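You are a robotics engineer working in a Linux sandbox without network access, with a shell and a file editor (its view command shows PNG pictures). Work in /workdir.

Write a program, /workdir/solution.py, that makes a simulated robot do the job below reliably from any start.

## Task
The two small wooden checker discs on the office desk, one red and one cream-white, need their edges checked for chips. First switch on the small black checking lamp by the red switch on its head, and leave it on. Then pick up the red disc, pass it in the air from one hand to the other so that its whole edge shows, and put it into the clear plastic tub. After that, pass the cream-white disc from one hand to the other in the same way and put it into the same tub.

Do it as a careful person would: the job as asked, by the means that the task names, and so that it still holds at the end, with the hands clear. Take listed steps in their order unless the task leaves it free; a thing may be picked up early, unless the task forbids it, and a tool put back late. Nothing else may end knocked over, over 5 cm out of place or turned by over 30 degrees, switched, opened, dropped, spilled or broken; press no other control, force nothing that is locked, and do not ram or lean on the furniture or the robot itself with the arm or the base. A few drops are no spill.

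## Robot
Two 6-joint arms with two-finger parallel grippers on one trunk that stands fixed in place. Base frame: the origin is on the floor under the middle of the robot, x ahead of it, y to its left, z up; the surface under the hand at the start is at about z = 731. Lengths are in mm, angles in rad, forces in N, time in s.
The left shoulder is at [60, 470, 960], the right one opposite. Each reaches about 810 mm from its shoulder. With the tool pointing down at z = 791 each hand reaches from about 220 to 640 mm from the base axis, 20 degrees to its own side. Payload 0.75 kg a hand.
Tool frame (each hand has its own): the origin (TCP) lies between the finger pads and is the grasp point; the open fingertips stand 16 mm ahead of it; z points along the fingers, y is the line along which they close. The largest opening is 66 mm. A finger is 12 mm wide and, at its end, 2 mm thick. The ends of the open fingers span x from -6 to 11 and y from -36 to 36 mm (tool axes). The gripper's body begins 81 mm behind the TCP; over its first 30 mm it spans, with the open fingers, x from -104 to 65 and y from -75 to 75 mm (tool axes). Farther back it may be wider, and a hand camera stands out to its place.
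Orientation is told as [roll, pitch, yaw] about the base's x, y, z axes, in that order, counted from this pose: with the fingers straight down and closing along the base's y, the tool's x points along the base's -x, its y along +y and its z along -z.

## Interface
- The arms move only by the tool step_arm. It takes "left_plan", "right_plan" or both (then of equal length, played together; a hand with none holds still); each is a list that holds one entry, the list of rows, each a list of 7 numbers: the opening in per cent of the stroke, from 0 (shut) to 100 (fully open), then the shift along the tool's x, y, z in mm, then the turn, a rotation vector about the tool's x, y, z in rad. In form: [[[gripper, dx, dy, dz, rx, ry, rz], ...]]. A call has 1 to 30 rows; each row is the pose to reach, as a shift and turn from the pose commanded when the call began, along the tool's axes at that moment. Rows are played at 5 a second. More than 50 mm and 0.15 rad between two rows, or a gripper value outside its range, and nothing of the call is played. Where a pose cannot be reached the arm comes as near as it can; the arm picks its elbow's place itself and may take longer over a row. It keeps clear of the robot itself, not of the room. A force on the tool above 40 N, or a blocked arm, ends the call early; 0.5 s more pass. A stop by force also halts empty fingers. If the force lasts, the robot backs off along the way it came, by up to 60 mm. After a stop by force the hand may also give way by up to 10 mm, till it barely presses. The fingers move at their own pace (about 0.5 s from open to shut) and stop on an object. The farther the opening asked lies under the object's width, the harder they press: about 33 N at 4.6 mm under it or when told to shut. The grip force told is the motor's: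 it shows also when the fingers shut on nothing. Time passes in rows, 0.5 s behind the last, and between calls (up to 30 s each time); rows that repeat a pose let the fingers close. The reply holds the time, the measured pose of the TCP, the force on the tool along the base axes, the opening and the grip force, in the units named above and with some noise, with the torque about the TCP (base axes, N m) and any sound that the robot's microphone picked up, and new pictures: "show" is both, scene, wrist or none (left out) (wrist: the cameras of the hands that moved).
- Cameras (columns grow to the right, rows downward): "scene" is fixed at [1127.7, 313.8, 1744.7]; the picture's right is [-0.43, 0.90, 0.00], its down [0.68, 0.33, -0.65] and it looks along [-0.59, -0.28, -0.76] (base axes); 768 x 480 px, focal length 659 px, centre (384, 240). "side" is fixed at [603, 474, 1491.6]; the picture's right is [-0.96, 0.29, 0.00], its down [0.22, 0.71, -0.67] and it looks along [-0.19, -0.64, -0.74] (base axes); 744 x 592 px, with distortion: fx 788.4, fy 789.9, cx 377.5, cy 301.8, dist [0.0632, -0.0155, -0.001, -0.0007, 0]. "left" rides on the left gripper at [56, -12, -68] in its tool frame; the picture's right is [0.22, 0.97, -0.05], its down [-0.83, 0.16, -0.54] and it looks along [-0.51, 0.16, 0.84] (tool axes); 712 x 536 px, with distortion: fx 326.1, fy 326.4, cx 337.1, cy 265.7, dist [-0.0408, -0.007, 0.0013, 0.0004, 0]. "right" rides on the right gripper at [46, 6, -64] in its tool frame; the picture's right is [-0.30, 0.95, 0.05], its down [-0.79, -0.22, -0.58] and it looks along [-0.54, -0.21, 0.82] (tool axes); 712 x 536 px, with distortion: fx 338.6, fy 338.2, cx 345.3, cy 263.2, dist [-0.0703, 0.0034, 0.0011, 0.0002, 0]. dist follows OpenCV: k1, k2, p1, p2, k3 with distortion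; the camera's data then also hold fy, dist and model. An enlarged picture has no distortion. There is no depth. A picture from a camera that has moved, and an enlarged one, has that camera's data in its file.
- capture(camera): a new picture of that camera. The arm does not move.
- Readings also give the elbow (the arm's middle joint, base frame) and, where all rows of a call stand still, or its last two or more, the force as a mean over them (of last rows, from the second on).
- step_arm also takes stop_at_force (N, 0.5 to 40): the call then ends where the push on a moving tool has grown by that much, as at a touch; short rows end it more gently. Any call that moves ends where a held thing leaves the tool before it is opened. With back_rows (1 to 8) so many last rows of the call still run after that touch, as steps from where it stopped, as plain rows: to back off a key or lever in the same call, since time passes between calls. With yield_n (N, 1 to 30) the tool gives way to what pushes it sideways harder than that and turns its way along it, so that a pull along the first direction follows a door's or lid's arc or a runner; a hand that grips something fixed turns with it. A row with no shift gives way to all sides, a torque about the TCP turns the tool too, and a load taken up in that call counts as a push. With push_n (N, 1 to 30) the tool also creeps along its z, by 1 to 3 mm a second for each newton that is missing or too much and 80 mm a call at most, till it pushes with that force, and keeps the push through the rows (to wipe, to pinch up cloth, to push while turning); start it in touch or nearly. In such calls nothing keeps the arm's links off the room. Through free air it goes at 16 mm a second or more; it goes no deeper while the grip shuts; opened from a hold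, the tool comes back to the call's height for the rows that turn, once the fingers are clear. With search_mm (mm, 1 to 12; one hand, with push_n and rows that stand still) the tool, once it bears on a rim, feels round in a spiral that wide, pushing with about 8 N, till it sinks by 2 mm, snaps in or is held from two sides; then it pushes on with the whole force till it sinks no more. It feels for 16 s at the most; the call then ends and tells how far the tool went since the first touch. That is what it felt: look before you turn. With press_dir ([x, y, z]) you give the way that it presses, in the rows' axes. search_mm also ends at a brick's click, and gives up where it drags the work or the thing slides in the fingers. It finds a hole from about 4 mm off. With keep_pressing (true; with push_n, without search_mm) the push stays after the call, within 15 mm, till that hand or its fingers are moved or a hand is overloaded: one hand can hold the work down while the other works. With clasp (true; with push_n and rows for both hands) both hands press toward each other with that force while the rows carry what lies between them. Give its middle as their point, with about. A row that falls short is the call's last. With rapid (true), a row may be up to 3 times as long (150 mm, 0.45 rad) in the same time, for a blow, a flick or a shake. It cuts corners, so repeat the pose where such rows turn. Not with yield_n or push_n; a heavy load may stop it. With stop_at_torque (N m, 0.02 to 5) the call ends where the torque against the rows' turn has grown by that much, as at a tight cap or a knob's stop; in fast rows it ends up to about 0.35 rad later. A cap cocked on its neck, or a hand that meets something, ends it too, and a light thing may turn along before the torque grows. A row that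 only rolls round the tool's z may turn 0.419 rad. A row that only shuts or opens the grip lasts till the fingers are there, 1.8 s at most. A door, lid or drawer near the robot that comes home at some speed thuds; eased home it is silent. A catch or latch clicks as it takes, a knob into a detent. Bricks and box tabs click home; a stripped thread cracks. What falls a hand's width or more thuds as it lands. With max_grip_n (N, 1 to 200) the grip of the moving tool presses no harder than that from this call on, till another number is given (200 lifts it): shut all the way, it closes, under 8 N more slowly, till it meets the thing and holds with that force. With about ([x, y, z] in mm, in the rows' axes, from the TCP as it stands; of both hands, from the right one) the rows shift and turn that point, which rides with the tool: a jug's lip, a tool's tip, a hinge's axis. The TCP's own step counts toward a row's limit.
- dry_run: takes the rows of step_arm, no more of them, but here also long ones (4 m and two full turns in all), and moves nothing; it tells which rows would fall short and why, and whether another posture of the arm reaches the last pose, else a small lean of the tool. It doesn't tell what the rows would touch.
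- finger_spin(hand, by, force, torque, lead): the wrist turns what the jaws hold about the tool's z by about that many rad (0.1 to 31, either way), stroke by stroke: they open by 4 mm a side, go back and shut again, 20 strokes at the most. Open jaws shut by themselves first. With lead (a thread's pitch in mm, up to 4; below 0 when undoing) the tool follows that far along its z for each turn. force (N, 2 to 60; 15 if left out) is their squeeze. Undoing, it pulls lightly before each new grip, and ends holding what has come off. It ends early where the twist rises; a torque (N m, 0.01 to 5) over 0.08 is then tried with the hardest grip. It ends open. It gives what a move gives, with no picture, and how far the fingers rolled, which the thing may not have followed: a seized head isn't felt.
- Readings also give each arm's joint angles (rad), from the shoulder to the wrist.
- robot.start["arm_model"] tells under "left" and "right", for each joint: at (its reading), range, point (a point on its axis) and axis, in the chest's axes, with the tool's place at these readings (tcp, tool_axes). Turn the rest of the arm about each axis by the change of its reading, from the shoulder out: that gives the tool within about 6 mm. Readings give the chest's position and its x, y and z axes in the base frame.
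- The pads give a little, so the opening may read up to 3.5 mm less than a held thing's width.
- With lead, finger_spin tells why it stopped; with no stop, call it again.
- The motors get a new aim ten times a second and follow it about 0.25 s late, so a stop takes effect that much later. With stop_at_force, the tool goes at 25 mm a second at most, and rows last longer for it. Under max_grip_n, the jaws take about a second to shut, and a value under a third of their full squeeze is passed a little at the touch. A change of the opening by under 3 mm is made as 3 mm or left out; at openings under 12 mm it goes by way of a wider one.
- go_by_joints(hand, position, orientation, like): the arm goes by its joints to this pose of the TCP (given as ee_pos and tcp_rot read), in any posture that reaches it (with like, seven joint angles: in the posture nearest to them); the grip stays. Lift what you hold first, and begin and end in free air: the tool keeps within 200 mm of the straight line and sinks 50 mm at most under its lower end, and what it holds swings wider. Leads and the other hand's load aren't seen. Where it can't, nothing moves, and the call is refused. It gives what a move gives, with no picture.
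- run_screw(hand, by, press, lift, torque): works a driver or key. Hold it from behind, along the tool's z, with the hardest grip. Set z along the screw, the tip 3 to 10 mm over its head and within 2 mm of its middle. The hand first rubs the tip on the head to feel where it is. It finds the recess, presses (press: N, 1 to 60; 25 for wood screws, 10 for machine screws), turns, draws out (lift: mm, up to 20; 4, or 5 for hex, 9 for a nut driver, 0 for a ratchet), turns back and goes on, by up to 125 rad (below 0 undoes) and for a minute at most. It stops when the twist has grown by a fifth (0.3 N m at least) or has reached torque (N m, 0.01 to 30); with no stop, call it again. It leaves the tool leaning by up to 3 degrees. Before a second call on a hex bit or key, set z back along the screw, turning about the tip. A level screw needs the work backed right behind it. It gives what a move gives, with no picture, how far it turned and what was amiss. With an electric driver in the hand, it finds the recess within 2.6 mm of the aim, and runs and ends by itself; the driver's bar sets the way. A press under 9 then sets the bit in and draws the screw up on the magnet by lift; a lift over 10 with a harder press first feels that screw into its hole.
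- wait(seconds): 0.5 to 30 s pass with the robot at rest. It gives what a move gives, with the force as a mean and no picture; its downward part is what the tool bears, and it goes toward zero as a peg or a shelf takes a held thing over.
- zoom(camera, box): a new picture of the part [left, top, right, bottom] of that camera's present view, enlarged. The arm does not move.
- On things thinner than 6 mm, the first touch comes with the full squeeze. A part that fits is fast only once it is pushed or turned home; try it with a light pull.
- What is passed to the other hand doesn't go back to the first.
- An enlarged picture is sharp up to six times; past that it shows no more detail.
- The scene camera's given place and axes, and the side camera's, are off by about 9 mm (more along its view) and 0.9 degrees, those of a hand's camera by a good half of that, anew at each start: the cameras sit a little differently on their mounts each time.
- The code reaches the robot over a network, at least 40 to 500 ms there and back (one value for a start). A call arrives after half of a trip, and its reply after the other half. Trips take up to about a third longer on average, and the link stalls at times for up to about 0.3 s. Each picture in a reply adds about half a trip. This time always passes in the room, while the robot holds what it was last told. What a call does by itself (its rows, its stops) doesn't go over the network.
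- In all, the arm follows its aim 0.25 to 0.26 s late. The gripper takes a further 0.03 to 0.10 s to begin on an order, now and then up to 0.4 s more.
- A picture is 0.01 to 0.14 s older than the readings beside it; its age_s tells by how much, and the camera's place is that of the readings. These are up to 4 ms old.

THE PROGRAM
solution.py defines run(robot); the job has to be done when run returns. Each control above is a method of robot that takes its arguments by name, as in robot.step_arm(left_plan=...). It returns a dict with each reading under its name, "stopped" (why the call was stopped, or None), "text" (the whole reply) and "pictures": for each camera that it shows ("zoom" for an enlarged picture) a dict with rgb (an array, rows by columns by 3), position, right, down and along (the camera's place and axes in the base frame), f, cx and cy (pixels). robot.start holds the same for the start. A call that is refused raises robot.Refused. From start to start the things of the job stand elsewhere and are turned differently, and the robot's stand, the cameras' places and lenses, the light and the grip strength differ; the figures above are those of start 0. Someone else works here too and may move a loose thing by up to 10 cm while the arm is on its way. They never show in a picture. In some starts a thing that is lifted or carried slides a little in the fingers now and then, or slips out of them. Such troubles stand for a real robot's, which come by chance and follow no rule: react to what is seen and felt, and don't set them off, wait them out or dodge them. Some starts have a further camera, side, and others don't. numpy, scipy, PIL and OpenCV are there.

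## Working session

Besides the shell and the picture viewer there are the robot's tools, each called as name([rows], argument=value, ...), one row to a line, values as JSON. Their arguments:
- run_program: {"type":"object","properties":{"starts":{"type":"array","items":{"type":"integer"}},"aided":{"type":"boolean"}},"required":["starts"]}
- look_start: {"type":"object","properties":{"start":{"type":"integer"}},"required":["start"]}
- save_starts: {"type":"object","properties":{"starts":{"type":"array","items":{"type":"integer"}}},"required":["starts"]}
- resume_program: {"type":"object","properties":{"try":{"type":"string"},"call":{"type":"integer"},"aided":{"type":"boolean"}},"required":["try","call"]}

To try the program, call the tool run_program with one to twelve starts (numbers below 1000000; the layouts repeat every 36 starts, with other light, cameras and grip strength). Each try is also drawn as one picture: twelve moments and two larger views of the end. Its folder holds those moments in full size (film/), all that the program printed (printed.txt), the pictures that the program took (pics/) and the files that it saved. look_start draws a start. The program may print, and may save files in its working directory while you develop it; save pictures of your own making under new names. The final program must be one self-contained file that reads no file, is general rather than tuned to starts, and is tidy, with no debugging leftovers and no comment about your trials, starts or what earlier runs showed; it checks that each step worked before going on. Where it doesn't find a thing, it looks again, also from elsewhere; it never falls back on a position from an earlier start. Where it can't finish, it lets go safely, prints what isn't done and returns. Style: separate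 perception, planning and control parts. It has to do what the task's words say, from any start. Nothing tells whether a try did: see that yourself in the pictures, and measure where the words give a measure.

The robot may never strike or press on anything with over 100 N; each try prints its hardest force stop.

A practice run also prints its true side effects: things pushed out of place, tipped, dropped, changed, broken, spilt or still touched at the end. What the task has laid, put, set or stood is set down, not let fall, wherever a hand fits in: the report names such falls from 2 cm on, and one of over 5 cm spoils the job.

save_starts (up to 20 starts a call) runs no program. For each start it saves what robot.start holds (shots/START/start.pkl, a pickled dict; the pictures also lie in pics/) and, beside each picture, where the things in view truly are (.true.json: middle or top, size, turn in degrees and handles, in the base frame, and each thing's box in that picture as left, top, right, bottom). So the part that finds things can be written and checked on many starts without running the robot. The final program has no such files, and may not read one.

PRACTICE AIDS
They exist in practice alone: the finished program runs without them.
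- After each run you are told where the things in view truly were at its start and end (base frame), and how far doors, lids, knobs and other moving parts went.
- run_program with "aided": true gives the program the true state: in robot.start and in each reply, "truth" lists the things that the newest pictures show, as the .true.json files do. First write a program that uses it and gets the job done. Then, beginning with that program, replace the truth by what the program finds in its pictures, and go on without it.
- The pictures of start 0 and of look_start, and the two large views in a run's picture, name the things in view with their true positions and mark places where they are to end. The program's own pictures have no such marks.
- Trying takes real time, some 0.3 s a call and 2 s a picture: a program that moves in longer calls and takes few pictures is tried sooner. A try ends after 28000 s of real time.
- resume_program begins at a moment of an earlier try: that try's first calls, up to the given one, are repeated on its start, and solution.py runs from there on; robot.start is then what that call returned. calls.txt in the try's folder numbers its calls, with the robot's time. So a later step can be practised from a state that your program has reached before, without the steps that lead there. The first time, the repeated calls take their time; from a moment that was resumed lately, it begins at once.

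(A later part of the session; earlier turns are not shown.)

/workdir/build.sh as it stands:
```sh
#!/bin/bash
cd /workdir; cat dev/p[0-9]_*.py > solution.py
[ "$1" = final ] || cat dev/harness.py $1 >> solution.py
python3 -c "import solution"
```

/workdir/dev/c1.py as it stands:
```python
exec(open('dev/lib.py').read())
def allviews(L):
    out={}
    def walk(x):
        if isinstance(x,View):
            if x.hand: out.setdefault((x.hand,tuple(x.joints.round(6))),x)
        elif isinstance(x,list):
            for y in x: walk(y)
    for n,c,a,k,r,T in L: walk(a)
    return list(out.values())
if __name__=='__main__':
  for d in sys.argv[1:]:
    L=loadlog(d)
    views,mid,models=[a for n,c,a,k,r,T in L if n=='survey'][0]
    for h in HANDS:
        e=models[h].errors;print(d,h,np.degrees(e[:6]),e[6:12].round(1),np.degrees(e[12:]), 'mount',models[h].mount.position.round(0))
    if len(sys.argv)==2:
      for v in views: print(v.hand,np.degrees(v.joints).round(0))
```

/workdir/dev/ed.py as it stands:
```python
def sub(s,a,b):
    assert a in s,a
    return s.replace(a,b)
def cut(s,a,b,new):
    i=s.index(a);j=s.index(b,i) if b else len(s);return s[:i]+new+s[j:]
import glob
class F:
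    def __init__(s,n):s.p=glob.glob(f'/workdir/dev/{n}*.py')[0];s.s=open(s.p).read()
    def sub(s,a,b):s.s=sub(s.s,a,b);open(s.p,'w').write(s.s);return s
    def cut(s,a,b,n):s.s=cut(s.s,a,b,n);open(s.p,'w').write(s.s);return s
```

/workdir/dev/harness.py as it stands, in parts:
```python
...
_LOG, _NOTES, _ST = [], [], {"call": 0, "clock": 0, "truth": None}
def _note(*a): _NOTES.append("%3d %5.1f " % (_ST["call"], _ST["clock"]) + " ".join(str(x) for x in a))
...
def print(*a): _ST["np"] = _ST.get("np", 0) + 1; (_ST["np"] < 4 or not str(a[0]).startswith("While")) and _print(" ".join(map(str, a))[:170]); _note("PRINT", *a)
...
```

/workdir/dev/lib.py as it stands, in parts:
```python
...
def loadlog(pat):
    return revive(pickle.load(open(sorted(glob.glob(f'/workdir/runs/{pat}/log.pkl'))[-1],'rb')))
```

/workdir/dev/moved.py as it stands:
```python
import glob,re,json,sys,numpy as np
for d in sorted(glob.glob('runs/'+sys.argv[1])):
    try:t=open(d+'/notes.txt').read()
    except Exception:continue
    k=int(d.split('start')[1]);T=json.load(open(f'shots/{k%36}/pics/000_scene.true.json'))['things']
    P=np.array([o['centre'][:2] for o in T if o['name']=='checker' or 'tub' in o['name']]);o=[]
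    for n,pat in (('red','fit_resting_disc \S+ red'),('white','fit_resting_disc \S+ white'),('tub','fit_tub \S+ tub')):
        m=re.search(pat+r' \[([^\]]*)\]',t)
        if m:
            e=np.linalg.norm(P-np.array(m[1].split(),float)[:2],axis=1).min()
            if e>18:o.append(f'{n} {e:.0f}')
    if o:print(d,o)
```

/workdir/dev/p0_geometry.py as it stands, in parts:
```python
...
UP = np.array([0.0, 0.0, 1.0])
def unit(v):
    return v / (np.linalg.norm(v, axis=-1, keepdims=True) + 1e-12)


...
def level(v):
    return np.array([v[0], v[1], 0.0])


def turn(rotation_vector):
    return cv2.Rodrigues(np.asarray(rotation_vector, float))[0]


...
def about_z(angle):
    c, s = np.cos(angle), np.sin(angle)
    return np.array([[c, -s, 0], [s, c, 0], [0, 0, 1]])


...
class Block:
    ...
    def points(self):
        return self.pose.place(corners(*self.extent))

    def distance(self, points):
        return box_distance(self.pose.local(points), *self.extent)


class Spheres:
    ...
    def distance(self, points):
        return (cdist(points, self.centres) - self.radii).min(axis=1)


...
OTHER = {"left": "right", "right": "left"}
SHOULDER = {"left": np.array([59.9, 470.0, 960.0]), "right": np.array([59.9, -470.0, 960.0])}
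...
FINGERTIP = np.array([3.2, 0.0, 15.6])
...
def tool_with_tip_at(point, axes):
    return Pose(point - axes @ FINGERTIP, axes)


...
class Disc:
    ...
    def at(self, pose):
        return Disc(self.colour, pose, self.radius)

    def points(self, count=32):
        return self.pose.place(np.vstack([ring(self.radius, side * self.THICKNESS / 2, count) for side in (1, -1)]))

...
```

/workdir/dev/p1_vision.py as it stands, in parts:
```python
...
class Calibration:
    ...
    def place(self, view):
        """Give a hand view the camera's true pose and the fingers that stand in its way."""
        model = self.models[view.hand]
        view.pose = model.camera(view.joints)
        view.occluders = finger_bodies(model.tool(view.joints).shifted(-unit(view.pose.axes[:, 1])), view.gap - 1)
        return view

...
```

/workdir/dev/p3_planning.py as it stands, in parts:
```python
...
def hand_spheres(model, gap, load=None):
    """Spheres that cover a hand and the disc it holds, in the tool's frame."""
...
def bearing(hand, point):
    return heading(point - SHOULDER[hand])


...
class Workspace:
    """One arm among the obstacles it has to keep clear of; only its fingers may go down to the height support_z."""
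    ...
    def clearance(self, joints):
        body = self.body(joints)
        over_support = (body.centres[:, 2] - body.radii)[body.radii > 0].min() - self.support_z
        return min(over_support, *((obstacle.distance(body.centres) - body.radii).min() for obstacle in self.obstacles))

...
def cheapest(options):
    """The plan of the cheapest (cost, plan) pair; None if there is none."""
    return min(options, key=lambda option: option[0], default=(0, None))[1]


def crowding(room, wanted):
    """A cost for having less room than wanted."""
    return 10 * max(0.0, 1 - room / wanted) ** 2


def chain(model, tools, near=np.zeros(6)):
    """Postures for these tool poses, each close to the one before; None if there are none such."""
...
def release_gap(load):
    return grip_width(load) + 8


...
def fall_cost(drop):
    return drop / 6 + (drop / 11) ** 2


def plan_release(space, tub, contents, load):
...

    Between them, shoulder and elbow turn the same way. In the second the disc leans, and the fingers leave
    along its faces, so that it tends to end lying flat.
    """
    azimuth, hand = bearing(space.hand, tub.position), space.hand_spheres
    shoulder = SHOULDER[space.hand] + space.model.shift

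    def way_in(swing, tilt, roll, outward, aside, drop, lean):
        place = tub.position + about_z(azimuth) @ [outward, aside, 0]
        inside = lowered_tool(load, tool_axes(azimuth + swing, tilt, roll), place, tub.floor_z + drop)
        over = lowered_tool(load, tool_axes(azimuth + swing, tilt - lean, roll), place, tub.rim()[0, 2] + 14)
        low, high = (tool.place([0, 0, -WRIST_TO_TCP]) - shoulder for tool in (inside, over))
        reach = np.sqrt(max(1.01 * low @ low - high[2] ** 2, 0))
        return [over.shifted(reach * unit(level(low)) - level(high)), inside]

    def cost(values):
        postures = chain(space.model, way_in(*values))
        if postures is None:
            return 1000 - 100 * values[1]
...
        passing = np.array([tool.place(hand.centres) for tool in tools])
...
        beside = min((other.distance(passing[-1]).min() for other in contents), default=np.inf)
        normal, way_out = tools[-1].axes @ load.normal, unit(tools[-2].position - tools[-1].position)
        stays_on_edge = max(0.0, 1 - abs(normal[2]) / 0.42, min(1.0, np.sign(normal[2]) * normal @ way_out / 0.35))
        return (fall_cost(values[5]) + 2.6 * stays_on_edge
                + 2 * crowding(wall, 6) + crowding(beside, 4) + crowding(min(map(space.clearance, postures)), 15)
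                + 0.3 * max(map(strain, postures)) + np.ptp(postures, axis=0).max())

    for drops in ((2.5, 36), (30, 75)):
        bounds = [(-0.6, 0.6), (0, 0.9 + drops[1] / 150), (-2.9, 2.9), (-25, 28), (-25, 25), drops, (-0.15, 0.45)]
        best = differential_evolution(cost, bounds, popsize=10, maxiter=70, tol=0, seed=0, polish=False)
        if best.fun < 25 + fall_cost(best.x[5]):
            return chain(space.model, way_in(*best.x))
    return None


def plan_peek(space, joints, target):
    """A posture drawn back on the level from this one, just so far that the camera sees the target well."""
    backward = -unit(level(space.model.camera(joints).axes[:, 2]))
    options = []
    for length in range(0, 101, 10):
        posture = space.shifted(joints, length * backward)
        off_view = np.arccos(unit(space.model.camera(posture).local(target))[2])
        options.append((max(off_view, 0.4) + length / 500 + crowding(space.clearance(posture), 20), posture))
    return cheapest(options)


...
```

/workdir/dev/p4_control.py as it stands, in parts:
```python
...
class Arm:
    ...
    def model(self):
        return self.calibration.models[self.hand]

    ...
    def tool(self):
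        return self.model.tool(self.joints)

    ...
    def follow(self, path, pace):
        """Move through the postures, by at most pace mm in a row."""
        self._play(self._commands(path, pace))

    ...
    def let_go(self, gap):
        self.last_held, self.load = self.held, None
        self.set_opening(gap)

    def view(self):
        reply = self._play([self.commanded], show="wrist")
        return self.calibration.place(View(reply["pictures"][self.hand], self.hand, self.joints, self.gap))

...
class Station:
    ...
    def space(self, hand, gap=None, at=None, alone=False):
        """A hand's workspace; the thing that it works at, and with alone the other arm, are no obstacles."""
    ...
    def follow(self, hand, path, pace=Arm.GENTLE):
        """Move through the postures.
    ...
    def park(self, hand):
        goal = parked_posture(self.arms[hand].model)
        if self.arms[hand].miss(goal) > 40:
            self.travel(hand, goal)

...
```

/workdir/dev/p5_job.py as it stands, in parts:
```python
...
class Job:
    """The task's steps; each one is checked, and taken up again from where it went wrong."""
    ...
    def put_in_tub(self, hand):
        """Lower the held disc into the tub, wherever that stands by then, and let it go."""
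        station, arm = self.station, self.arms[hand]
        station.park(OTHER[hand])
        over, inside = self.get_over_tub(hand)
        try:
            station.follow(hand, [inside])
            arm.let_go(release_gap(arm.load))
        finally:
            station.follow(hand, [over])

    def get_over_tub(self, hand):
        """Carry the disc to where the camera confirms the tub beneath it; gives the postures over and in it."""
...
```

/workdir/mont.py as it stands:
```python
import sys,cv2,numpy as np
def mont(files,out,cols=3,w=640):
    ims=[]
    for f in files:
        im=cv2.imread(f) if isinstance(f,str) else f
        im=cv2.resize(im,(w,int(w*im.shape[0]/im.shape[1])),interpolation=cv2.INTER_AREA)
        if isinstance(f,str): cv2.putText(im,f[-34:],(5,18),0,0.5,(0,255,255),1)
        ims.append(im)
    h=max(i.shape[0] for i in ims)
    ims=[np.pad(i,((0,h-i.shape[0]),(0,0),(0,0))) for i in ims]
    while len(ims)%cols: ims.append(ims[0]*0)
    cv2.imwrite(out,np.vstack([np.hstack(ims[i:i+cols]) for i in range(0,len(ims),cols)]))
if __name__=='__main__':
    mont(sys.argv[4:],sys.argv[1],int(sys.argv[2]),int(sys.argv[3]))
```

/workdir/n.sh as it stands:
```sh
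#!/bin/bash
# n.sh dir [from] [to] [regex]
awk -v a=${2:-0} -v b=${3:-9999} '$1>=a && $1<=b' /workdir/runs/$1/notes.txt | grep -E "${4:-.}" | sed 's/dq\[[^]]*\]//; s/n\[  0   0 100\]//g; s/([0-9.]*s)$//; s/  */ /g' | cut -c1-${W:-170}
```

View /workdir/runs/026_start90013/film.png

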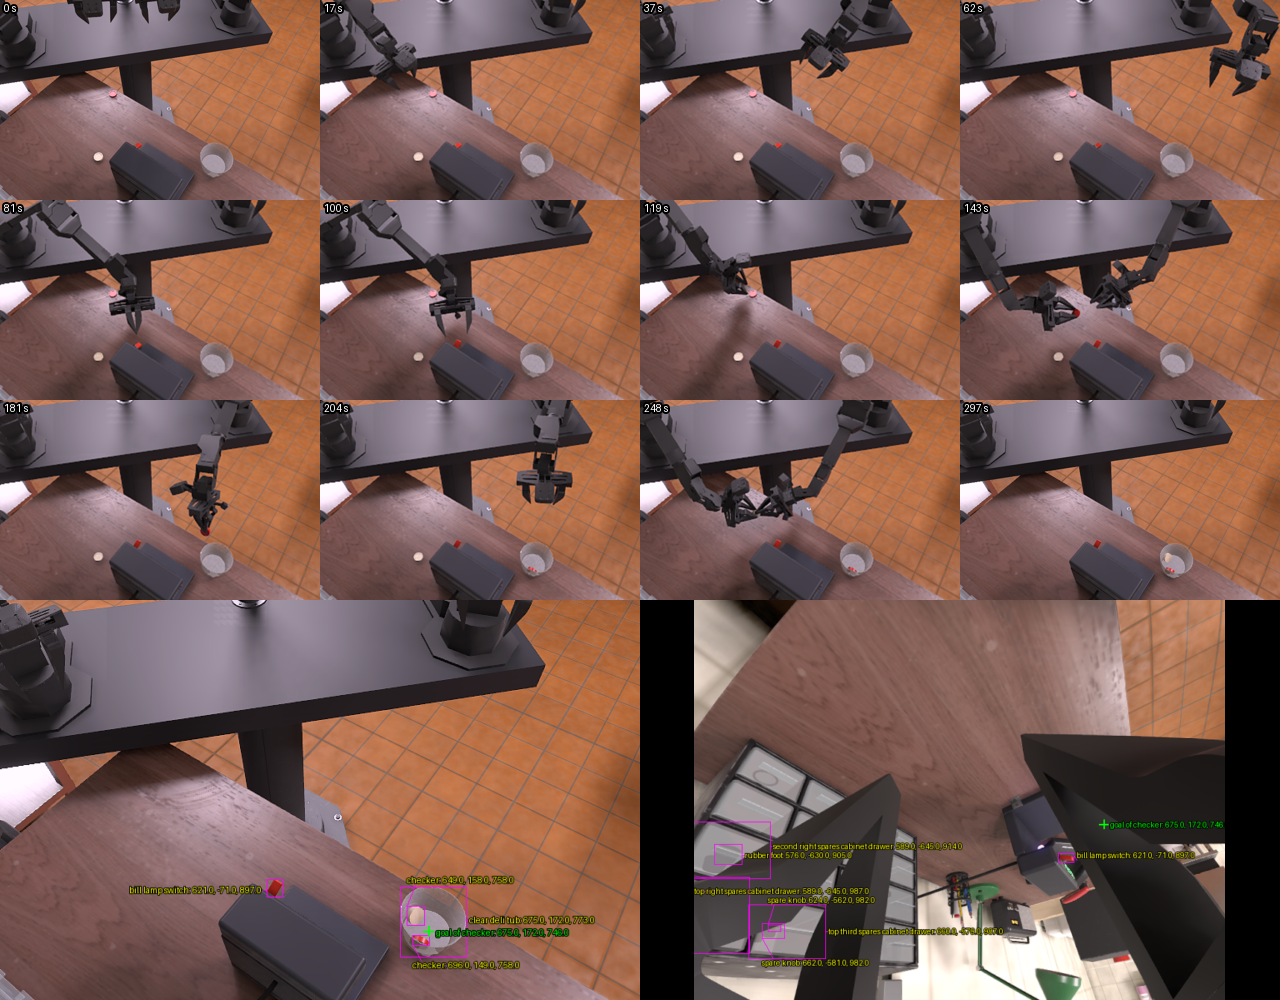

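```bash
cd /workdir && python3 dev/scan.py '026*' | cut -c1-200; python3 -W ignore dev/moved.py '026*'; python3 dev/c1.py runs/026* 2>&1 | cut -c1-180 | head -12
```

```text
026_start14403 lamp@31 moved 11; lamp@33 moved 11; held@75 low 0.67
026_start250214 lamp@30 moved 6; shove; red@51 moved 72; slide@76 2.9; shove; white@91 moved 91; slide@105 2.6
026_start407 lamp@30 moved 8; lamp@32 moved 9
026_start500024 red@50 moved 196; search red@50; red@54 moved 196
026_start731033 lamp@30 moved 10; lamp@32 moved 9; lamp@44 moved 5; slide@72 2.6
026_start8112 lamp@30 moved 9; lamp@32 moved 8; lamp@44 moved 5
026_start842058 lamp@30 moved 7; lamp@32 moved 8; lamp@43 moved 5; shove; white@85 moved 90; slide@110 2.9
026_start90013 lamp@33 moved 8; lamp@35 moved 10; search red@49; tub@121 moved 5
026_start953047 lamp@30 moved 9; lamp@32 moved 9; lamp@47 moved 5; slide@76 4.8; white@87 moved 654
Traceback (most recent call last):
  File "/workdir/dev/c1.py", line 13, in <module>
    L=loadlog(d)
  File "<string>", line 60, in loadlog
IndexError: list index out of range
```

```bash
cd /workdir && cat > dev/rel.py <<'EOF'
exec(open('dev/lib.py').read())
R=[]
for d in sorted(sum((glob.glob('runs/'+p) for p in sys.argv[1:]),[])):
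    L=loadlog(d[5:]);cur=None
    for n,c,a,k,r,_ in L:
        if n=='plan_release' and r is not None:
            sp,tub,cont,load=a;T=[p if isinstance(p,Pose) else sp.model.tool(p) for p in r];D=load.at(T[1]@load.pose);w=unit(T[0].position-T[1].position)
            rad=about_z(bearing('left',tub.position));nz=D.normal*np.sign(D.normal[2])
            cur=[abs(D.normal[2]),'%-16s %-5s d%3.0f lean%.2f drop%3.0f out%5.2f ahead%4.0f'%(d[5:],load.colour,np.linalg.norm(level(tub.position-SHOULDER['left'])),abs(D.normal[2]),D.points()[:,2].min()-tub.floor_z,nz@w,level(D.position-tub.position)@unit(level(nz)))]
        if n=='fit_tub' and r.score>.6:tub=r.thing
        if n=='find_fallen_discs' and cur:
            if r:f=r[0].thing;R.append((cur[0],cur[1]+' -> r%3.0f h%3.0f nz%.2f'%(np.linalg.norm(level(f.position-tub.position)),f.position[2]-tub.floor_z,abs(f.normal[2]))))
            cur=None
for _,s in sorted(R):print(s)
EOF
python3 dev/rel.py '022*' '026*'
```

```text
022_start21606   white d643 lean0.07 drop 11 out 0.18 ahead   7 -> r 13 h 17 nz0.05
026_start612015  red   d696 lean0.07 drop 21 out 0.09 ahead   9 -> r 18 h 14 nz0.01
022_start28808   white d324 lean0.28 drop  8 out-0.13 ahead  22 -> r 29 h 14 nz0.05
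026_start14403   white d639 lean0.28 drop  9 out-0.02 ahead  21 -> r 26 h 16 nz0.06
022_start32409   white d642 lean0.29 drop 11 out-0.05 ahead  22 -> r 28 h 17 nz0.03
026_start842058  white d367 lean0.30 drop  8 out-0.03 ahead  10 -> r 23 h 13 nz0.01
022_start28808   red   d323 lean0.30 drop  7 out-0.16 ahead  28 -> r 33 h 14 nz0.03
026_start250214  white d416 lean0.32 drop  7 out-0.05 ahead  12 -> r 17 h 17 nz0.02
026_start953047  white d400 lean0.33 drop  7 out-0.17 ahead  20 -> r 28 h 16 nz0.12
026_start953047  red   d400 lean0.35 drop  7 out-0.16 ahead  25 -> r 29 h 15 nz0.01
026_start842058  red   d366 lean0.36 drop  7 out-0.19 ahead  25 -> r 28 h 13 nz0.01
022_start10802   white d395 lean0.36 drop  7 out-0.13 ahead  27 -> r 32 h 16 nz0.51
022_start10802   red   d395 lean0.40 drop  7 out-0.22 ahead  28 -> r 24 h  6 nz1.00
026_start250214  red   d416 lean0.40 drop  7 out-0.22 ahead  26 -> r 29 h 17 nz0.01
022_start18004   red   d591 lean0.42 drop  7 out-0.11 ahead  25 -> r 26 h 15 nz0.03
022_start18004   white d591 lean0.42 drop  7 out-0.09 ahead  25 -> r 21 h  6 nz0.90
022_start7201    white d651 lean0.42 drop 11 out-0.14 ahead  27 -> r 24 h 12 nz0.91
022_start21606   red   d643 lean0.42 drop  8 out-0.06 ahead  25 -> r 32 h 16 nz0.91
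026_start500024  red   d667 lean0.42 drop 11 out-0.06 ahead  22 -> r 27 h 15 nz0.97
026_start407     red   d643 lean0.43 drop  8 out-0.06 ahead  24 -> r 15 h  4 nz1.00
022_start25207   red   d671 lean0.44 drop  9 out-0.08 ahead  24 -> r 27 h 17 nz0.01
022_start36010   white d642 lean0.44 drop  8 out-0.06 ahead  25 -> r 33 h 17 nz0.91
026_start14403   red   d638 lean0.44 drop  8 out-0.07 ahead  25 -> r 32 h 16 nz0.91
026_start407     white d643 lean0.44 drop 11 out-0.06 ahead  24 -> r  9 h 14 nz0.93
022_start36010   red   d643 lean0.45 drop  8 out-0.07 ahead  26 -> r  6 h  4 nz1.00
022_start25207   white d672 lean0.45 drop 14 out-0.20 ahead  21 -> r 27 h 17 nz0.97
022_start32409   red   d642 lean0.45 drop  7 out-0.06 ahead  26 -> r 30 h 13 nz0.98
026_start8112    red   d655 lean0.47 drop  8 out-0.06 ahead  27 -> r 21 h  5 nz1.00
022_start7201    red   d651 lean0.47 drop  8 out-0.07 ahead  26 -> r 13 h  6 nz1.00
022_start3600    red   d678 lean0.49 drop 16 out-0.19 ahead  25 -> r 31 h 16 nz0.97
026_start731033  red   d677 lean0.50 drop 14 out-0.11 ahead  23 -> r 30 h 15 nz0.98
026_start8112    white d656 lean0.51 drop 12 out-0.06 ahead  28 -> r 20 h 14 nz1.00
026_start90013   red   d680 lean0.54 drop 20 out-0.21 ahead  25 -> r 31 h 16 nz0.96
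```

```bash
cd /workdir && cat > dev/x4.py <<'EOF'
# watch the release
Job.switch_on_lamp = lambda s: None
def _see(job, arm, tag):
    arm.view(); T = _ST["truth"] or []
    T = T + (arm.robot.capture(camera="scene").get("truth") or [])
    tub = [np.array(o["centre"]) for o in T if "tub" in o["name"]][0]; R = about_z(bearing("left", tub))
    o = min((o for o in T if o["name"] == "checker"), key=lambda o: np.linalg.norm(np.array(o["centre"]) - tub))
    t = job.things["tub"]
    _note("SEE", tag, "disc", (np.array(o["centre"]) - [*tub[:2], [q for q in T if "tub" in q["name"]][0]["foot_top_z"][0] + 4]) @ R, "h%.1f" % np.diff(o["foot_top_z"])[0], "tip", (arm.tool.place(FINGERTIP) - [*t.position[:2], t.floor_z]) @ R, "y", np.round(100 * arm.tool.axes[:, 1] @ R), "z", np.round(100 * arm.tool.axes[:, 2] @ R))
def _put(self, hand):
    station, arm = self.station, self.arms[hand]
    station.park(OTHER[hand])
    over, inside = self.get_over_tub(hand)
    _see(self, arm, "over")
    station.follow(hand, [inside]); _see(self, arm, "in")
    arm.let_go(release_gap(arm.load)); _see(self, arm, "open")
    station.follow(hand, [inside + 0.1 * (over - inside)]); _see(self, arm, "0.1")
    station.follow(hand, [over]); _see(self, arm, "out")
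    raise KeyError("end")
Job.put_in_tub = _put
EOF
./build.sh dev/x4.py
```

```text
(no output)
```

run_program(starts=[90013,953047,18004], aided=true)

```text
start 90013: the program ran to its end; ended at 155 s after 71 calls; force stops 0; side effects: none; picture: runs/027_start90013/film.png
truly, at the start (base frame, mm): bill lamp switch middle [621.0, -71.0, 885.0], turned to -25.0 degrees (shut -25.0, open 25.0); checker middle [298.0, -127.0, 744.0], turned -86.0 degrees; clear deli tub middle [673.0, 173.0, 773.0], turned -132.0 degrees; checker middle [562.0, -206.0, 744.0], turned -44.0 degrees
truly, at the end (base frame, mm): bill lamp switch middle [621.0, -71.0, 885.0], turned to -25.0 degrees (shut -25.0, open 25.0); checker middle [692.0, 166.0, 747.0], turned -87.0 degrees; clear deli tub middle [673.0, 173.0, 773.0], turned -132.0 degrees; checker middle [562.0, -206.0, 744.0], turned -44.0 degrees; desk phone zero key middle [859.0, 100.0, 778.0], slid to -0.0 (shut 0.0, open 2.0); handset middle [907.0, 192.0, 805.0], turned -98.0 degrees; desk phone nine key middle [875.0, 77.0, 783.0], slid to -0.0 (shut 0.0, open 2.0); desk phone middle [905.0, 129.0, 783.0], turned -97.0 degrees; spare knob middle [624.0, -562.0, 982.0], turned -159.0 degrees; top right spares cabinet drawer middle [589.0, -645.0, 987.0], slid to 0.0 (shut 0.0, open 125.0); rubber foot middle [576.0, -630.0, 905.0], turned -106.0 degrees; second right spares cabinet drawer middle [589.0, -645.0, 914.0], slid to 0.0 (shut 0.0, open 125.0); top third spares cabinet drawer middle [660.0, -579.0, 987.0], slid to 0.0 (shut 0.0, open 125.0); spare knob middle [662.0, -581.0, 982.0], turned -104.0 degrees
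truly, parts that move: bill lamp switch turns from -25 (shut) to 25 (open) degrees: -25 at the start, -25 to -25 on the way, -25 at the end; top office desk drawer slides from 0 (shut) to 525 (open) mm: 0 at the start, 0 to 0 on the way, 0 at the end; top second spares cabinet drawer slides from 0 (shut) to 125 (open) mm: 0 at the start, 0 to 0 on the way, 0 at the end; second second spares cabinet drawer slides from 0 (shut) to 125 (open) mm: 0 at the start, 0 to 0 on the way, 0 at the end; top third spares cabinet drawer slides from 0 (shut) to 125 (open) mm: 0 at the start, 0 to 0 on the way, 0 at the end; top left spares cabinet drawer slides from 0 (shut) to 125 (open) mm: 0 at the start, 0 to 0 on the way, 0 at the end; second third spares cabinet drawer slides from 0 (shut) to 125 (open) mm: 0 at the start, 0 to 0 on the way, 0 at the end; second left spares cabinet drawer slides from 0 (shut) to 125 (open) mm: 0 at the start, 0 to 0 on the way, 0 at the end
124, in g
    r = f(self, *a, **k)
  File "solution.py", line 1949, in move_disc
    self.put_in_tub(self.hand_for[colour])
    ~~~~~~~~~~~~~~~^^^^^^^^^^^^^^^^^^^^^^^
  F
calls 71 clock 155.1

start 953047: the program ran to its end; ended at 148 s after 72 calls; force stops 0; side effects: none; picture: runs/027_start953047/film.png
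truly, at the start (base frame, mm): bill lamp switch middle [510.0, 332.0, 878.0], turned to -25.0 degrees (shut -25.0, open 25.0); checker middle [393.0, 39.0, 736.0], turned -106.0 degrees; clear deli tub middle [390.0, 698.0, 765.0], turned 92.0 degrees; checker middle [341.0, 145.0, 736.0], turned -91.0 degrees
truly, at the end (base frame, mm): bill lamp switch middle [510.0, 332.0, 878.0], turned to -25.0 degrees (shut -25.0, open 25.0); checker middle [408.0, 717.0, 751.0], turned -40.0 degrees; clear deli tub middle [390.0, 698.0, 765.0], turned 92.0 degrees; checker middle [341.0, 145.0, 736.0], turned -91.0 degrees; handset middle [545.0, 693.0, 798.0], turned -44.0 degrees; desk phone zero key middle [590.0, 600.0, 770.0], slid to -0.0 (shut 0.0, open 2.0); desk phone middle [594.0, 655.0, 775.0], turned -43.0 degrees; calculator middle [484.0, 885.0, 742.0], turned -89.0 degrees; desk phone nine key middle [618.0, 600.0, 776.0], slid to -0.0 (shut 0.0, open 2.0); hole punch middle [479.0, 1086.0, 751.0], turned -104.0 degrees
truly, parts that move: bill lamp switch turns from -25 (shut) to 25 (open) degrees: -25 at the start, -25 to -25 on the way, -25 at the end; top office desk drawer slides from 0 (shut) to 525 (open) mm: 0 at the start, 0 to 0 on the way, 0 at the end; top right spares cabinet drawer slides from 0 (shut) to 125 (open) mm: 0 at the start, 0 to 0 on the way, 0 at the end; second right spares cabinet drawer slides from 0 (shut) to 125 (open) mm: 0 at the start, 0 to 0 on the way, 0 at the end; top third spares cabinet drawer slides from 0 (shut) to 125 (open) mm: 0 at the start, 0 to 0 on the way, 0 at the end; desk phone zero key slides from 0 (shut) to 2 (open) mm: -0 at the start, -0 to -0 on the way, -0 at the end; desk phone nine key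 slides from 0 (shut) to 2 (open) mm: -0 at the start, -0 to -0 on the way, -0 at the end; third second spares cabinet drawer slides from 0 (shut) to 125 (open) mm: 0 at the start, 0 to 0 on the way, 0 at the end
124, in g
    r = f(self, *a, **k)
  File "solution.py", line 1949, in move_disc
    self.put_in_tub(self.hand_for[colour])
    ~~~~~~~~~~~~~~~^^^^^^^^^^^^^^^^^^^^^^^
  F
calls 72 clock 147.7

start 18004: the program ran to its end; ended at 169 s after 67 calls; force stops 0; side effects: none; picture: runs/027_start18004/film.png
truly, at the start (base frame, mm): bill lamp switch middle [621.0, 36.0, 883.0], turned to -25.0 degrees (shut -25.0, open 25.0); checker middle [315.0, -79.0, 741.0], turned 99.0 degrees; clear deli tub middle [618.0, 270.0, 772.0], turned 44.0 degrees; checker middle [541.0, -79.0, 741.0], turned 168.0 degrees; top office desk drawer middle [458.0, -237.0, 606.0], slid to 0.0 (shut 0.0, open 525.0)
truly, at the end (base frame, mm): bill lamp switch middle [621.0, 36.0, 883.0], turned to -25.0 degrees (shut -25.0, open 25.0); checker middle [632.0, 249.0, 756.0], turned -142.0 degrees; clear deli tub middle [618.0, 270.0, 772.0], turned 44.0 degrees; checker middle [541.0, -79.0, 741.0], turned 168.0 degrees; desk phone zero key middle [840.0, 220.0, 775.0], slid to -0.0 (shut 0.0, open 2.0); handset middle [876.0, 318.0, 803.0], turned -90.0 degrees; desk phone nine key middle [860.0, 200.0, 781.0], slid to -0.0 (shut 0.0, open 2.0); desk phone middle [882.0, 255.0, 780.0], turned -89.0 degrees; calculator middle [913.0, 507.0, 747.0], turned -124.0 degrees; top right spares cabinet drawer middle [671.0, -537.0, 985.0], slid to 0.0 (shut 0.0, open 125.0); spare knob middle [711.0, -420.0, 979.0], turned -128.0 degrees; second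 right spares cabinet drawer middle [671.0, -537.0, 912.0], slid to 0.0 (shut 0.0, open 125.0)
truly, parts that move: bill lamp switch turns from -25 (shut) to 25 (open) degrees: -25 at the start, -25 to -25 on the way, -25 at the end; top office desk drawer slides from 0 (shut) to 525 (open) mm: 0 at the start, 0 to 0 on the way, 0 at the end; top second spares cabinet drawer slides from 0 (shut) to 125 (open) mm: 0 at the start, 0 to 0 on the way, 0 at the end; second second spares cabinet drawer slides from 0 (shut) to 125 (open) mm: 0 at the start, 0 to 0 on the way, 0 at the end; top third spares cabinet drawer slides from 0 (shut) to 125 (open) mm: 0 at the start, 0 to 0 on the way, 0 at the end; top left spares cabinet drawer slides from 0 (shut) to 125 (open) mm: 0 at the start, 0 to 0 on the way, 0 at the end; second third spares cabinet drawer slides from 0 (shut) to 125 (open) mm: 0 at the start, 0 to 0 on the way, 0 at the end; second left spares cabinet drawer slides from 0 (shut) to 125 (open) mm: 0 at the start, 0 to 0 on the way, 0 at the end
124, in g
    r = f(self, *a, **k)
  File "solution.py", line 1949, in move_disc
    self.put_in_tub(self.hand_for[colour])
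    ~~~~~~~~~~~~~~~^^^^^^^^^^^^^^^^^^^^^^^
  F
calls 67 clock 168.1
```

```bash
cd /workdir && for r in 90013 953047 18004; do W=150 ./n.sh 027_start$r 0 999 SEE; done
```

```text
 59 138.3 SEE over disc [-38. 4.9 95. ] h44.0 tip [-38.7 4.7 96. ] y [ 92. -31. 25.] z [ 25. -3. -97.]
 62 143.7 SEE in disc [27.2 -3.5 29. ] h40.0 tip [24.8 -2.5 33.5] y [ 80. -29. 53.] z [ 53. -7. -84.]
 65 147.3 SEE open disc [20.2 2. 4. ] h9.0 tip [24.6 -2.6 34. ] y [ 80. -29. 53.] z [ 53. -7. -84.]
 68 150.1 SEE 0.1 disc [20.2 2. 4. ] h9.0 tip [22.7 -2. 46.1] y [ 81. -30. 51.] z [ 52. -6. -85.]
 71 155.1 SEE out disc [20.2 2. 4. ] h9.0 tip [-36.9 6.4 100.8] y [ 92. -30. 26.] z [ 26. -3. -96.]
 60 133.2 SEE over disc [-19.2 -5. 93. ] h41.0 tip [-18.2 -5.7 91. ] y [95. 26. 19.] z [ 18. 6. -98.]
 63 137.7 SEE in disc [23.4 5.7 24. ] h40.0 tip [24.6 5.3 21.2] y [90. 24. 36.] z [ 34. 11. -93.]
 66 141.0 SEE open disc [24.8 6. 15. ] h39.0 tip [23.6 3.9 20.9] y [90. 24. 35.] z [ 34. 11. -94.]
 69 143.4 SEE 0.1 disc [25.6 5.4 15. ] h39.0 tip [22.6 7.3 29.3] y [90. 25. 35.] z [ 33. 12. -94.]
 72 147.7 SEE out disc [25.6 5.4 15. ] h39.0 tip [-16.6 -6.5 91. ] y [95. 26. 20.] z [ 19. 6. -98.]
 55 147.5 SEE over disc [-18. 11.6 97. ] h45.0 tip [-18. 10.6 97.5] y [-87. 45. -21.] z [ 18. -12. -98.]
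 58 153.8 SEE in disc [ 20.2 -11.9 24. ] h44.0 tip [ 20.2 -13.2 23.8] y [-81. 41. -41.] z [ 34. -24. -91.]
 61 158.3 SEE open disc [ 20.3 -15. 15. ] h44.0 tip [ 20.1 -13. 23.8] y [-81. 41. -41.] z [ 34. -24. -91.]
 64 162.2 SEE 0.1 disc [ 20.3 -15. 15. ] h44.0 tip [ 19.7 -12.2 33.2] y [-81. 42. -41.] z [ 34. -23. -91.]
 67 168.1 SEE out disc [ 20.3 -15. 15. ] h44.0 tip [-16.7 11. 100.8] y [-87. 45. -22.] z [ 18. -12. -98.]
```

```bash
cd /workdir && cp -r dev /tmp/dev_before_topple && cat > /tmp/e9.py <<'EOF'
exec(open('dev/ed.py').read())
p3=F('p3')
p3.cut("def plan_release(","    def way_in(",'''def room_in_tub(space, tub, start, goal):
    """The hand's least distance from the tub's wall between two postures."""
    hand = space.hand_spheres
    passing = np.vstack([space.model.tool(joints).place(hand.centres) for joints in np.linspace(start, goal, 11)])
    return (tub.distance(passing).reshape(-1, len(hand.radii)) - hand.radii).min()


def plan_release(space, tub, contents, load):
    """Postures over the tub and in it that set the held disc down as low as can be; None if the hand can't.

    Between them, shoulder and elbow turn the same way.
    """
    azimuth, shoulder = bearing(space.hand, tub.position), SHOULDER[space.hand] + space.model.shift

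''')
p3.cut("        tools = [space.model.tool(joints) for joints in np.linspace(*postures, 11)]","    for drops in",'''        disc = space.model.tool(postures[1]).place(load.points(16))
        beside = min((other.distance(disc - values[5] * UP).min() for other in contents), default=np.inf)
        return (fall_cost(values[5]) + np.hypot(*values[3:5]) / 15 + min(crowding(beside, 4), 3)
                + 2 * crowding(room_in_tub(space, tub, *postures), 6) + crowding(min(map(space.clearance, postures)), 15)
                + 0.3 * max(map(strain, postures)) + np.ptp(postures, axis=0).max())

''')
p3.sub('''        beside = min((other.distance(disc - values[5] * UP).min() for other in contents), default=np.inf)
        return (fall_cost(values[5]) + np.hypot(*values[3:5]) / 15 + min(crowding(beside, 4), 3)
                + 2 * crowding(room_in_tub(space, tub, *postures), 6) + crowding(min(map(space.clearance, postures)), 15)
                + 0.3 * max(map(strain, postures)) + np.ptp(postures, axis=0).max())
''','''        beside = min((other.distance(lowered).min() for other in contents), default=np.inf)
        wall, around = room_in_tub(space, tub, *postures), min(map(space.clearance, postures))
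        return (fall_cost(values[5]) + np.hypot(*values[3:5]) / 15
                + 2 * crowding(wall, 6) + crowding(beside, 4) + crowding(around, 15)
                + 0.3 * max(map(strain, postures)) + np.ptp(postures, axis=0).max())
''')
p3.sub("disc = space.model.tool(postures[1]).place(load.points(16))","lowered = space.model.tool(postures[1]).place(space.hand_spheres.centres)")
p3.sub("def plan_peek(",'''def plan_lay_flat(space, tub, inside, over):
    """A posture with the opened fingertips swung aside, which tips a disc over that stands on edge between them.

    None if the tub has no room for that.
    """
    tool, tip = space.model.tool(inside), space.tip(inside)
    options = []
    for side, pivot_distance in itertools.product((1, -1), (40, 55, 80, 150, 1000)):
        shift = 15 * side * unit(level(tool.axes[:, 1]))
        axes = turn(np.cross(tool.axes[:, 2], shift) / pivot_distance) @ tool.axes
        postures = chain(space.model, [tool, tool_with_tip_at(tip + shift, axes)], inside)
        if postures:
            aside = postures[1]
            room = min(space.clearance(aside) / 3, *(room_in_tub(space, tub, aside, end) for end in (inside, over)))
            off_middle = np.linalg.norm(level(tip + 1.4 * shift - tub.position))
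            if room > 2:
                options.append((crowding(room, 6) + off_middle / 10 + np.abs(aside - inside).max(), aside))
    return cheapest(options)


def plan_peek(''')
p5=F('p5')
p5.sub('''            arm.let_go(release_gap(arm.load))
        finally:''','''            arm.let_go(release_gap(arm.load))
            aside = plan_lay_flat(station.space(hand, at="tub", alone=True), self.things["tub"], inside, over)
            if aside is not None:
                station.follow(hand, [aside])
        finally:''')
p5.sub("wherever that stands by then, and let it go.","wherever that stands by then, let it go and lay it flat.")
EOF
python3 /tmp/e9.py; ./build.sh; cat > /tmp/r10.py <<'EOF'
exec(open('dev/lib.py').read())
for d in sorted(glob.glob('runs/026*')):
    L=loadlog(d[5:]);sp,tub,cont,load=[e[2] for e in L if e[0]=='plan_release'][0]
    q=plan_release(sp,tub,cont,load);T=sp.model.tool(q[1]);R=about_z(bearing('left',tub.position));o=[*tub.position[:2],tub.floor_z]
    s2=Workspace(sp.model,17,sp.obstacles);a=plan_lay_flat(s2,tub,q[1],q[0])
    print(d[14:].ljust(7),'d%d'%np.linalg.norm(level(tub.position-SHOULDER['left'])),'drop%3.0f'%(T.place(load.points())[:,2].min()-tub.floor_z),'tip',((sp.tip(q[1])-o)@R).round(),'y',(100*T.axes[:,1]@R).round(),'q',np.degrees(q[1]).round(),None if a is None else (str(((sp.tip(a)-o)@R).round()),str(np.degrees(a-q[1]).round())))
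EOF
python3 /tmp/r10.py | sed 's/  */ /g'
```

```text
14403 d638 drop 9 tip [-0. -1. 23.] y [ -3. 100. -1.] q [44. 67. 34. -5. 66. 3.] ('[-1. 14. 23.]', '[ 2. 1. -2. -12. 2. 7.]')
250214 d415 drop 7 tip [ 0. -0. 22.] y [-74. 66. -14.] q [-50. 29. 111. 8. 34. 40.] ('[ 11. -10. 22.]', '[ 1. 1. -2. 1. 0. 1.]')
407 d643 drop 9 tip [ 1. -0. 23.] y [ -2. 100. -0.] q [17. 65. 37. 3. 63. -1.] ('[ 1. -15. 23.]', '[-2. 1. -1. 13. 1. -8.]')
500024 d667 drop 10 tip [23. -0. 23.] y [-39. -91. -13.] q [ 33. 69. 31. 4. 55. 155.] ('[29. 14. 23.]', '[ 2. -2. 6. -15. -7. 11.]')
612015 d696 drop 21 tip [-0. 0. 35.] y [ -4. 100. 0.] q [23. 69. 30. -2. 51. 4.] None
731033 d676 drop 14 tip [ 5. -0. 29.] y [ 3. 100. 0.] q [19. 69. 29. 5. 58. -2.] None
8112 d654 drop 8 tip [16. 2. 21.] y [-94. -7. -34.] q [29. 67. 36. -5. 55. 95.] ('[31. 3. 21.]', '[ 0. -1. 3. -1. -8. 1.]')
842058 d365 drop 7 tip [ 0. -0. 21.] y [-77. 63. -12.] q [-25. 22. 122. 9. 30. 46.] ('[ 12. -10. 21.]', '[ 1. 1. -2. 1. 0. 1.]')
90013 d680 drop 20 tip [ 6. 0. 32.] y [ -3. 100. 0.] q [27. 69. 29. -3. 57. 3.] None
953047 d399 drop 7 tip [-1. -0. 19.] y [55. 84. -0.] q [-38. 26. 116. 10. 30. -44.] ('[ -9. -13. 19.]', '[ -3. 2. -4. 11. 10. -12.]')
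```

```bash
cd /workdir && ls && wc -l dev/p*.py dev/harness.py && cat build.sh && diff -r /tmp/dev_before_topple dev | head -150
```

```text
build.sh
dev
g.sh
mont.py
n.sh
pics
runs
shots
solution.py
start0
t1.py
tab.py
   356 dev/p0_geometry.py
   346 dev/p1_vision.py
   275 dev/p2_things.py
   406 dev/p3_planning.py
   327 dev/p4_control.py
   389 dev/p5_job.py
    99 dev/harness.py
  2198 total
#!/bin/bash
cd /workdir; cat dev/p[0-9]_*.py > solution.py
[ "$1" = final ] || cat dev/harness.py $1 >> solution.py
python3 -c "import solution"
diff -r /tmp/dev_before_topple/p3_planning.py dev/p3_planning.py
327a328,334
> def room_in_tub(space, tub, start, goal):
>     """The hand's least distance from the tub's wall between two postures."""
>     hand = space.hand_spheres
>     passing = np.vstack([space.model.tool(joints).place(hand.centres) for joints in np.linspace(start, goal, 11)])
>     return (tub.distance(passing).reshape(-1, len(hand.radii)) - hand.radii).min()
> 
> 
331,332c338
<     Between them, shoulder and elbow turn the same way. In the second the disc leans, and the fingers leave
<     along its faces, so that it tends to end lying flat.
---
>     Between them, shoulder and elbow turn the same way.
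334,335c340
<     azimuth, hand = bearing(space.hand, tub.position), space.hand_spheres
<     shoulder = SHOULDER[space.hand] + space.model.shift
---
>     azimuth, shoulder = bearing(space.hand, tub.position), SHOULDER[space.hand] + space.model.shift
349,356c354,358
<         tools = [space.model.tool(joints) for joints in np.linspace(*postures, 11)]
<         passing = np.array([tool.place(hand.centres) for tool in tools])
<         wall = (tub.distance(passing.reshape(-1, 3)).reshape(len(tools), -1) - hand.radii).min()
<         beside = min((other.distance(passing[-1]).min() for other in contents), default=np.inf)
<         normal, way_out = tools[-1].axes @ load.normal, unit(tools[-2].position - tools[-1].position)
<         stays_on_edge = max(0.0, 1 - abs(normal[2]) / 0.42, min(1.0, np.sign(normal[2]) * normal @ way_out / 0.35))
<         return (fall_cost(values[5]) + 2.6 * stays_on_edge
<                 + 2 * crowding(wall, 6) + crowding(beside, 4) + crowding(min(map(space.clearance, postures)), 15)
---
>         lowered = space.model.tool(postures[1]).place(space.hand_spheres.centres)
>         beside = min((other.distance(lowered).min() for other in contents), default=np.inf)
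>         wall, around = room_in_tub(space, tub, *postures), min(map(space.clearance, postures))
>         return (fall_cost(values[5]) + np.hypot(*values[3:5]) / 15
>                 + 2 * crowding(wall, 6) + crowding(beside, 4) + crowding(around, 15)
364a367,386
> 
> 
> def plan_lay_flat(space, tub, inside, over):
>     """A posture with the opened fingertips swung aside, which tips a disc over that stands on edge between them.
> 
>     None if the tub has no room for that.
>     """
>     tool, tip = space.model.tool(inside), space.tip(inside)
>     options = []
>     for side, pivot_distance in itertools.product((1, -1), (40, 55, 80, 150, 1000)):
>         shift = 15 * side * unit(level(tool.axes[:, 1]))
>         axes = turn(np.cross(tool.axes[:, 2], shift) / pivot_distance) @ tool.axes
>         postures = chain(space.model, [tool, tool_with_tip_at(tip + shift, axes)], inside)
>         if postures:
>             aside = postures[1]
>             room = min(space.clearance(aside) / 3, *(room_in_tub(space, tub, aside, end) for end in (inside, over)))
>             off_middle = np.linalg.norm(level(tip + 1.4 * shift - tub.position))
>             if room > 2:
>                 options.append((crowding(room, 6) + off_middle / 10 + np.abs(aside - inside).max(), aside))
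>     return cheapest(options)
diff -r /tmp/dev_before_topple/p5_job.py dev/p5_job.py
346c346
<         """Lower the held disc into the tub, wherever that stands by then, and let it go."""
---
>         """Lower the held disc into the tub, wherever that stands by then, let it go and lay it flat."""
352a353,355
>             aside = plan_lay_flat(station.space(hand, at="tub", alone=True), self.things["tub"], inside, over)
>             if aside is not None:
>                 station.follow(hand, [aside])
```

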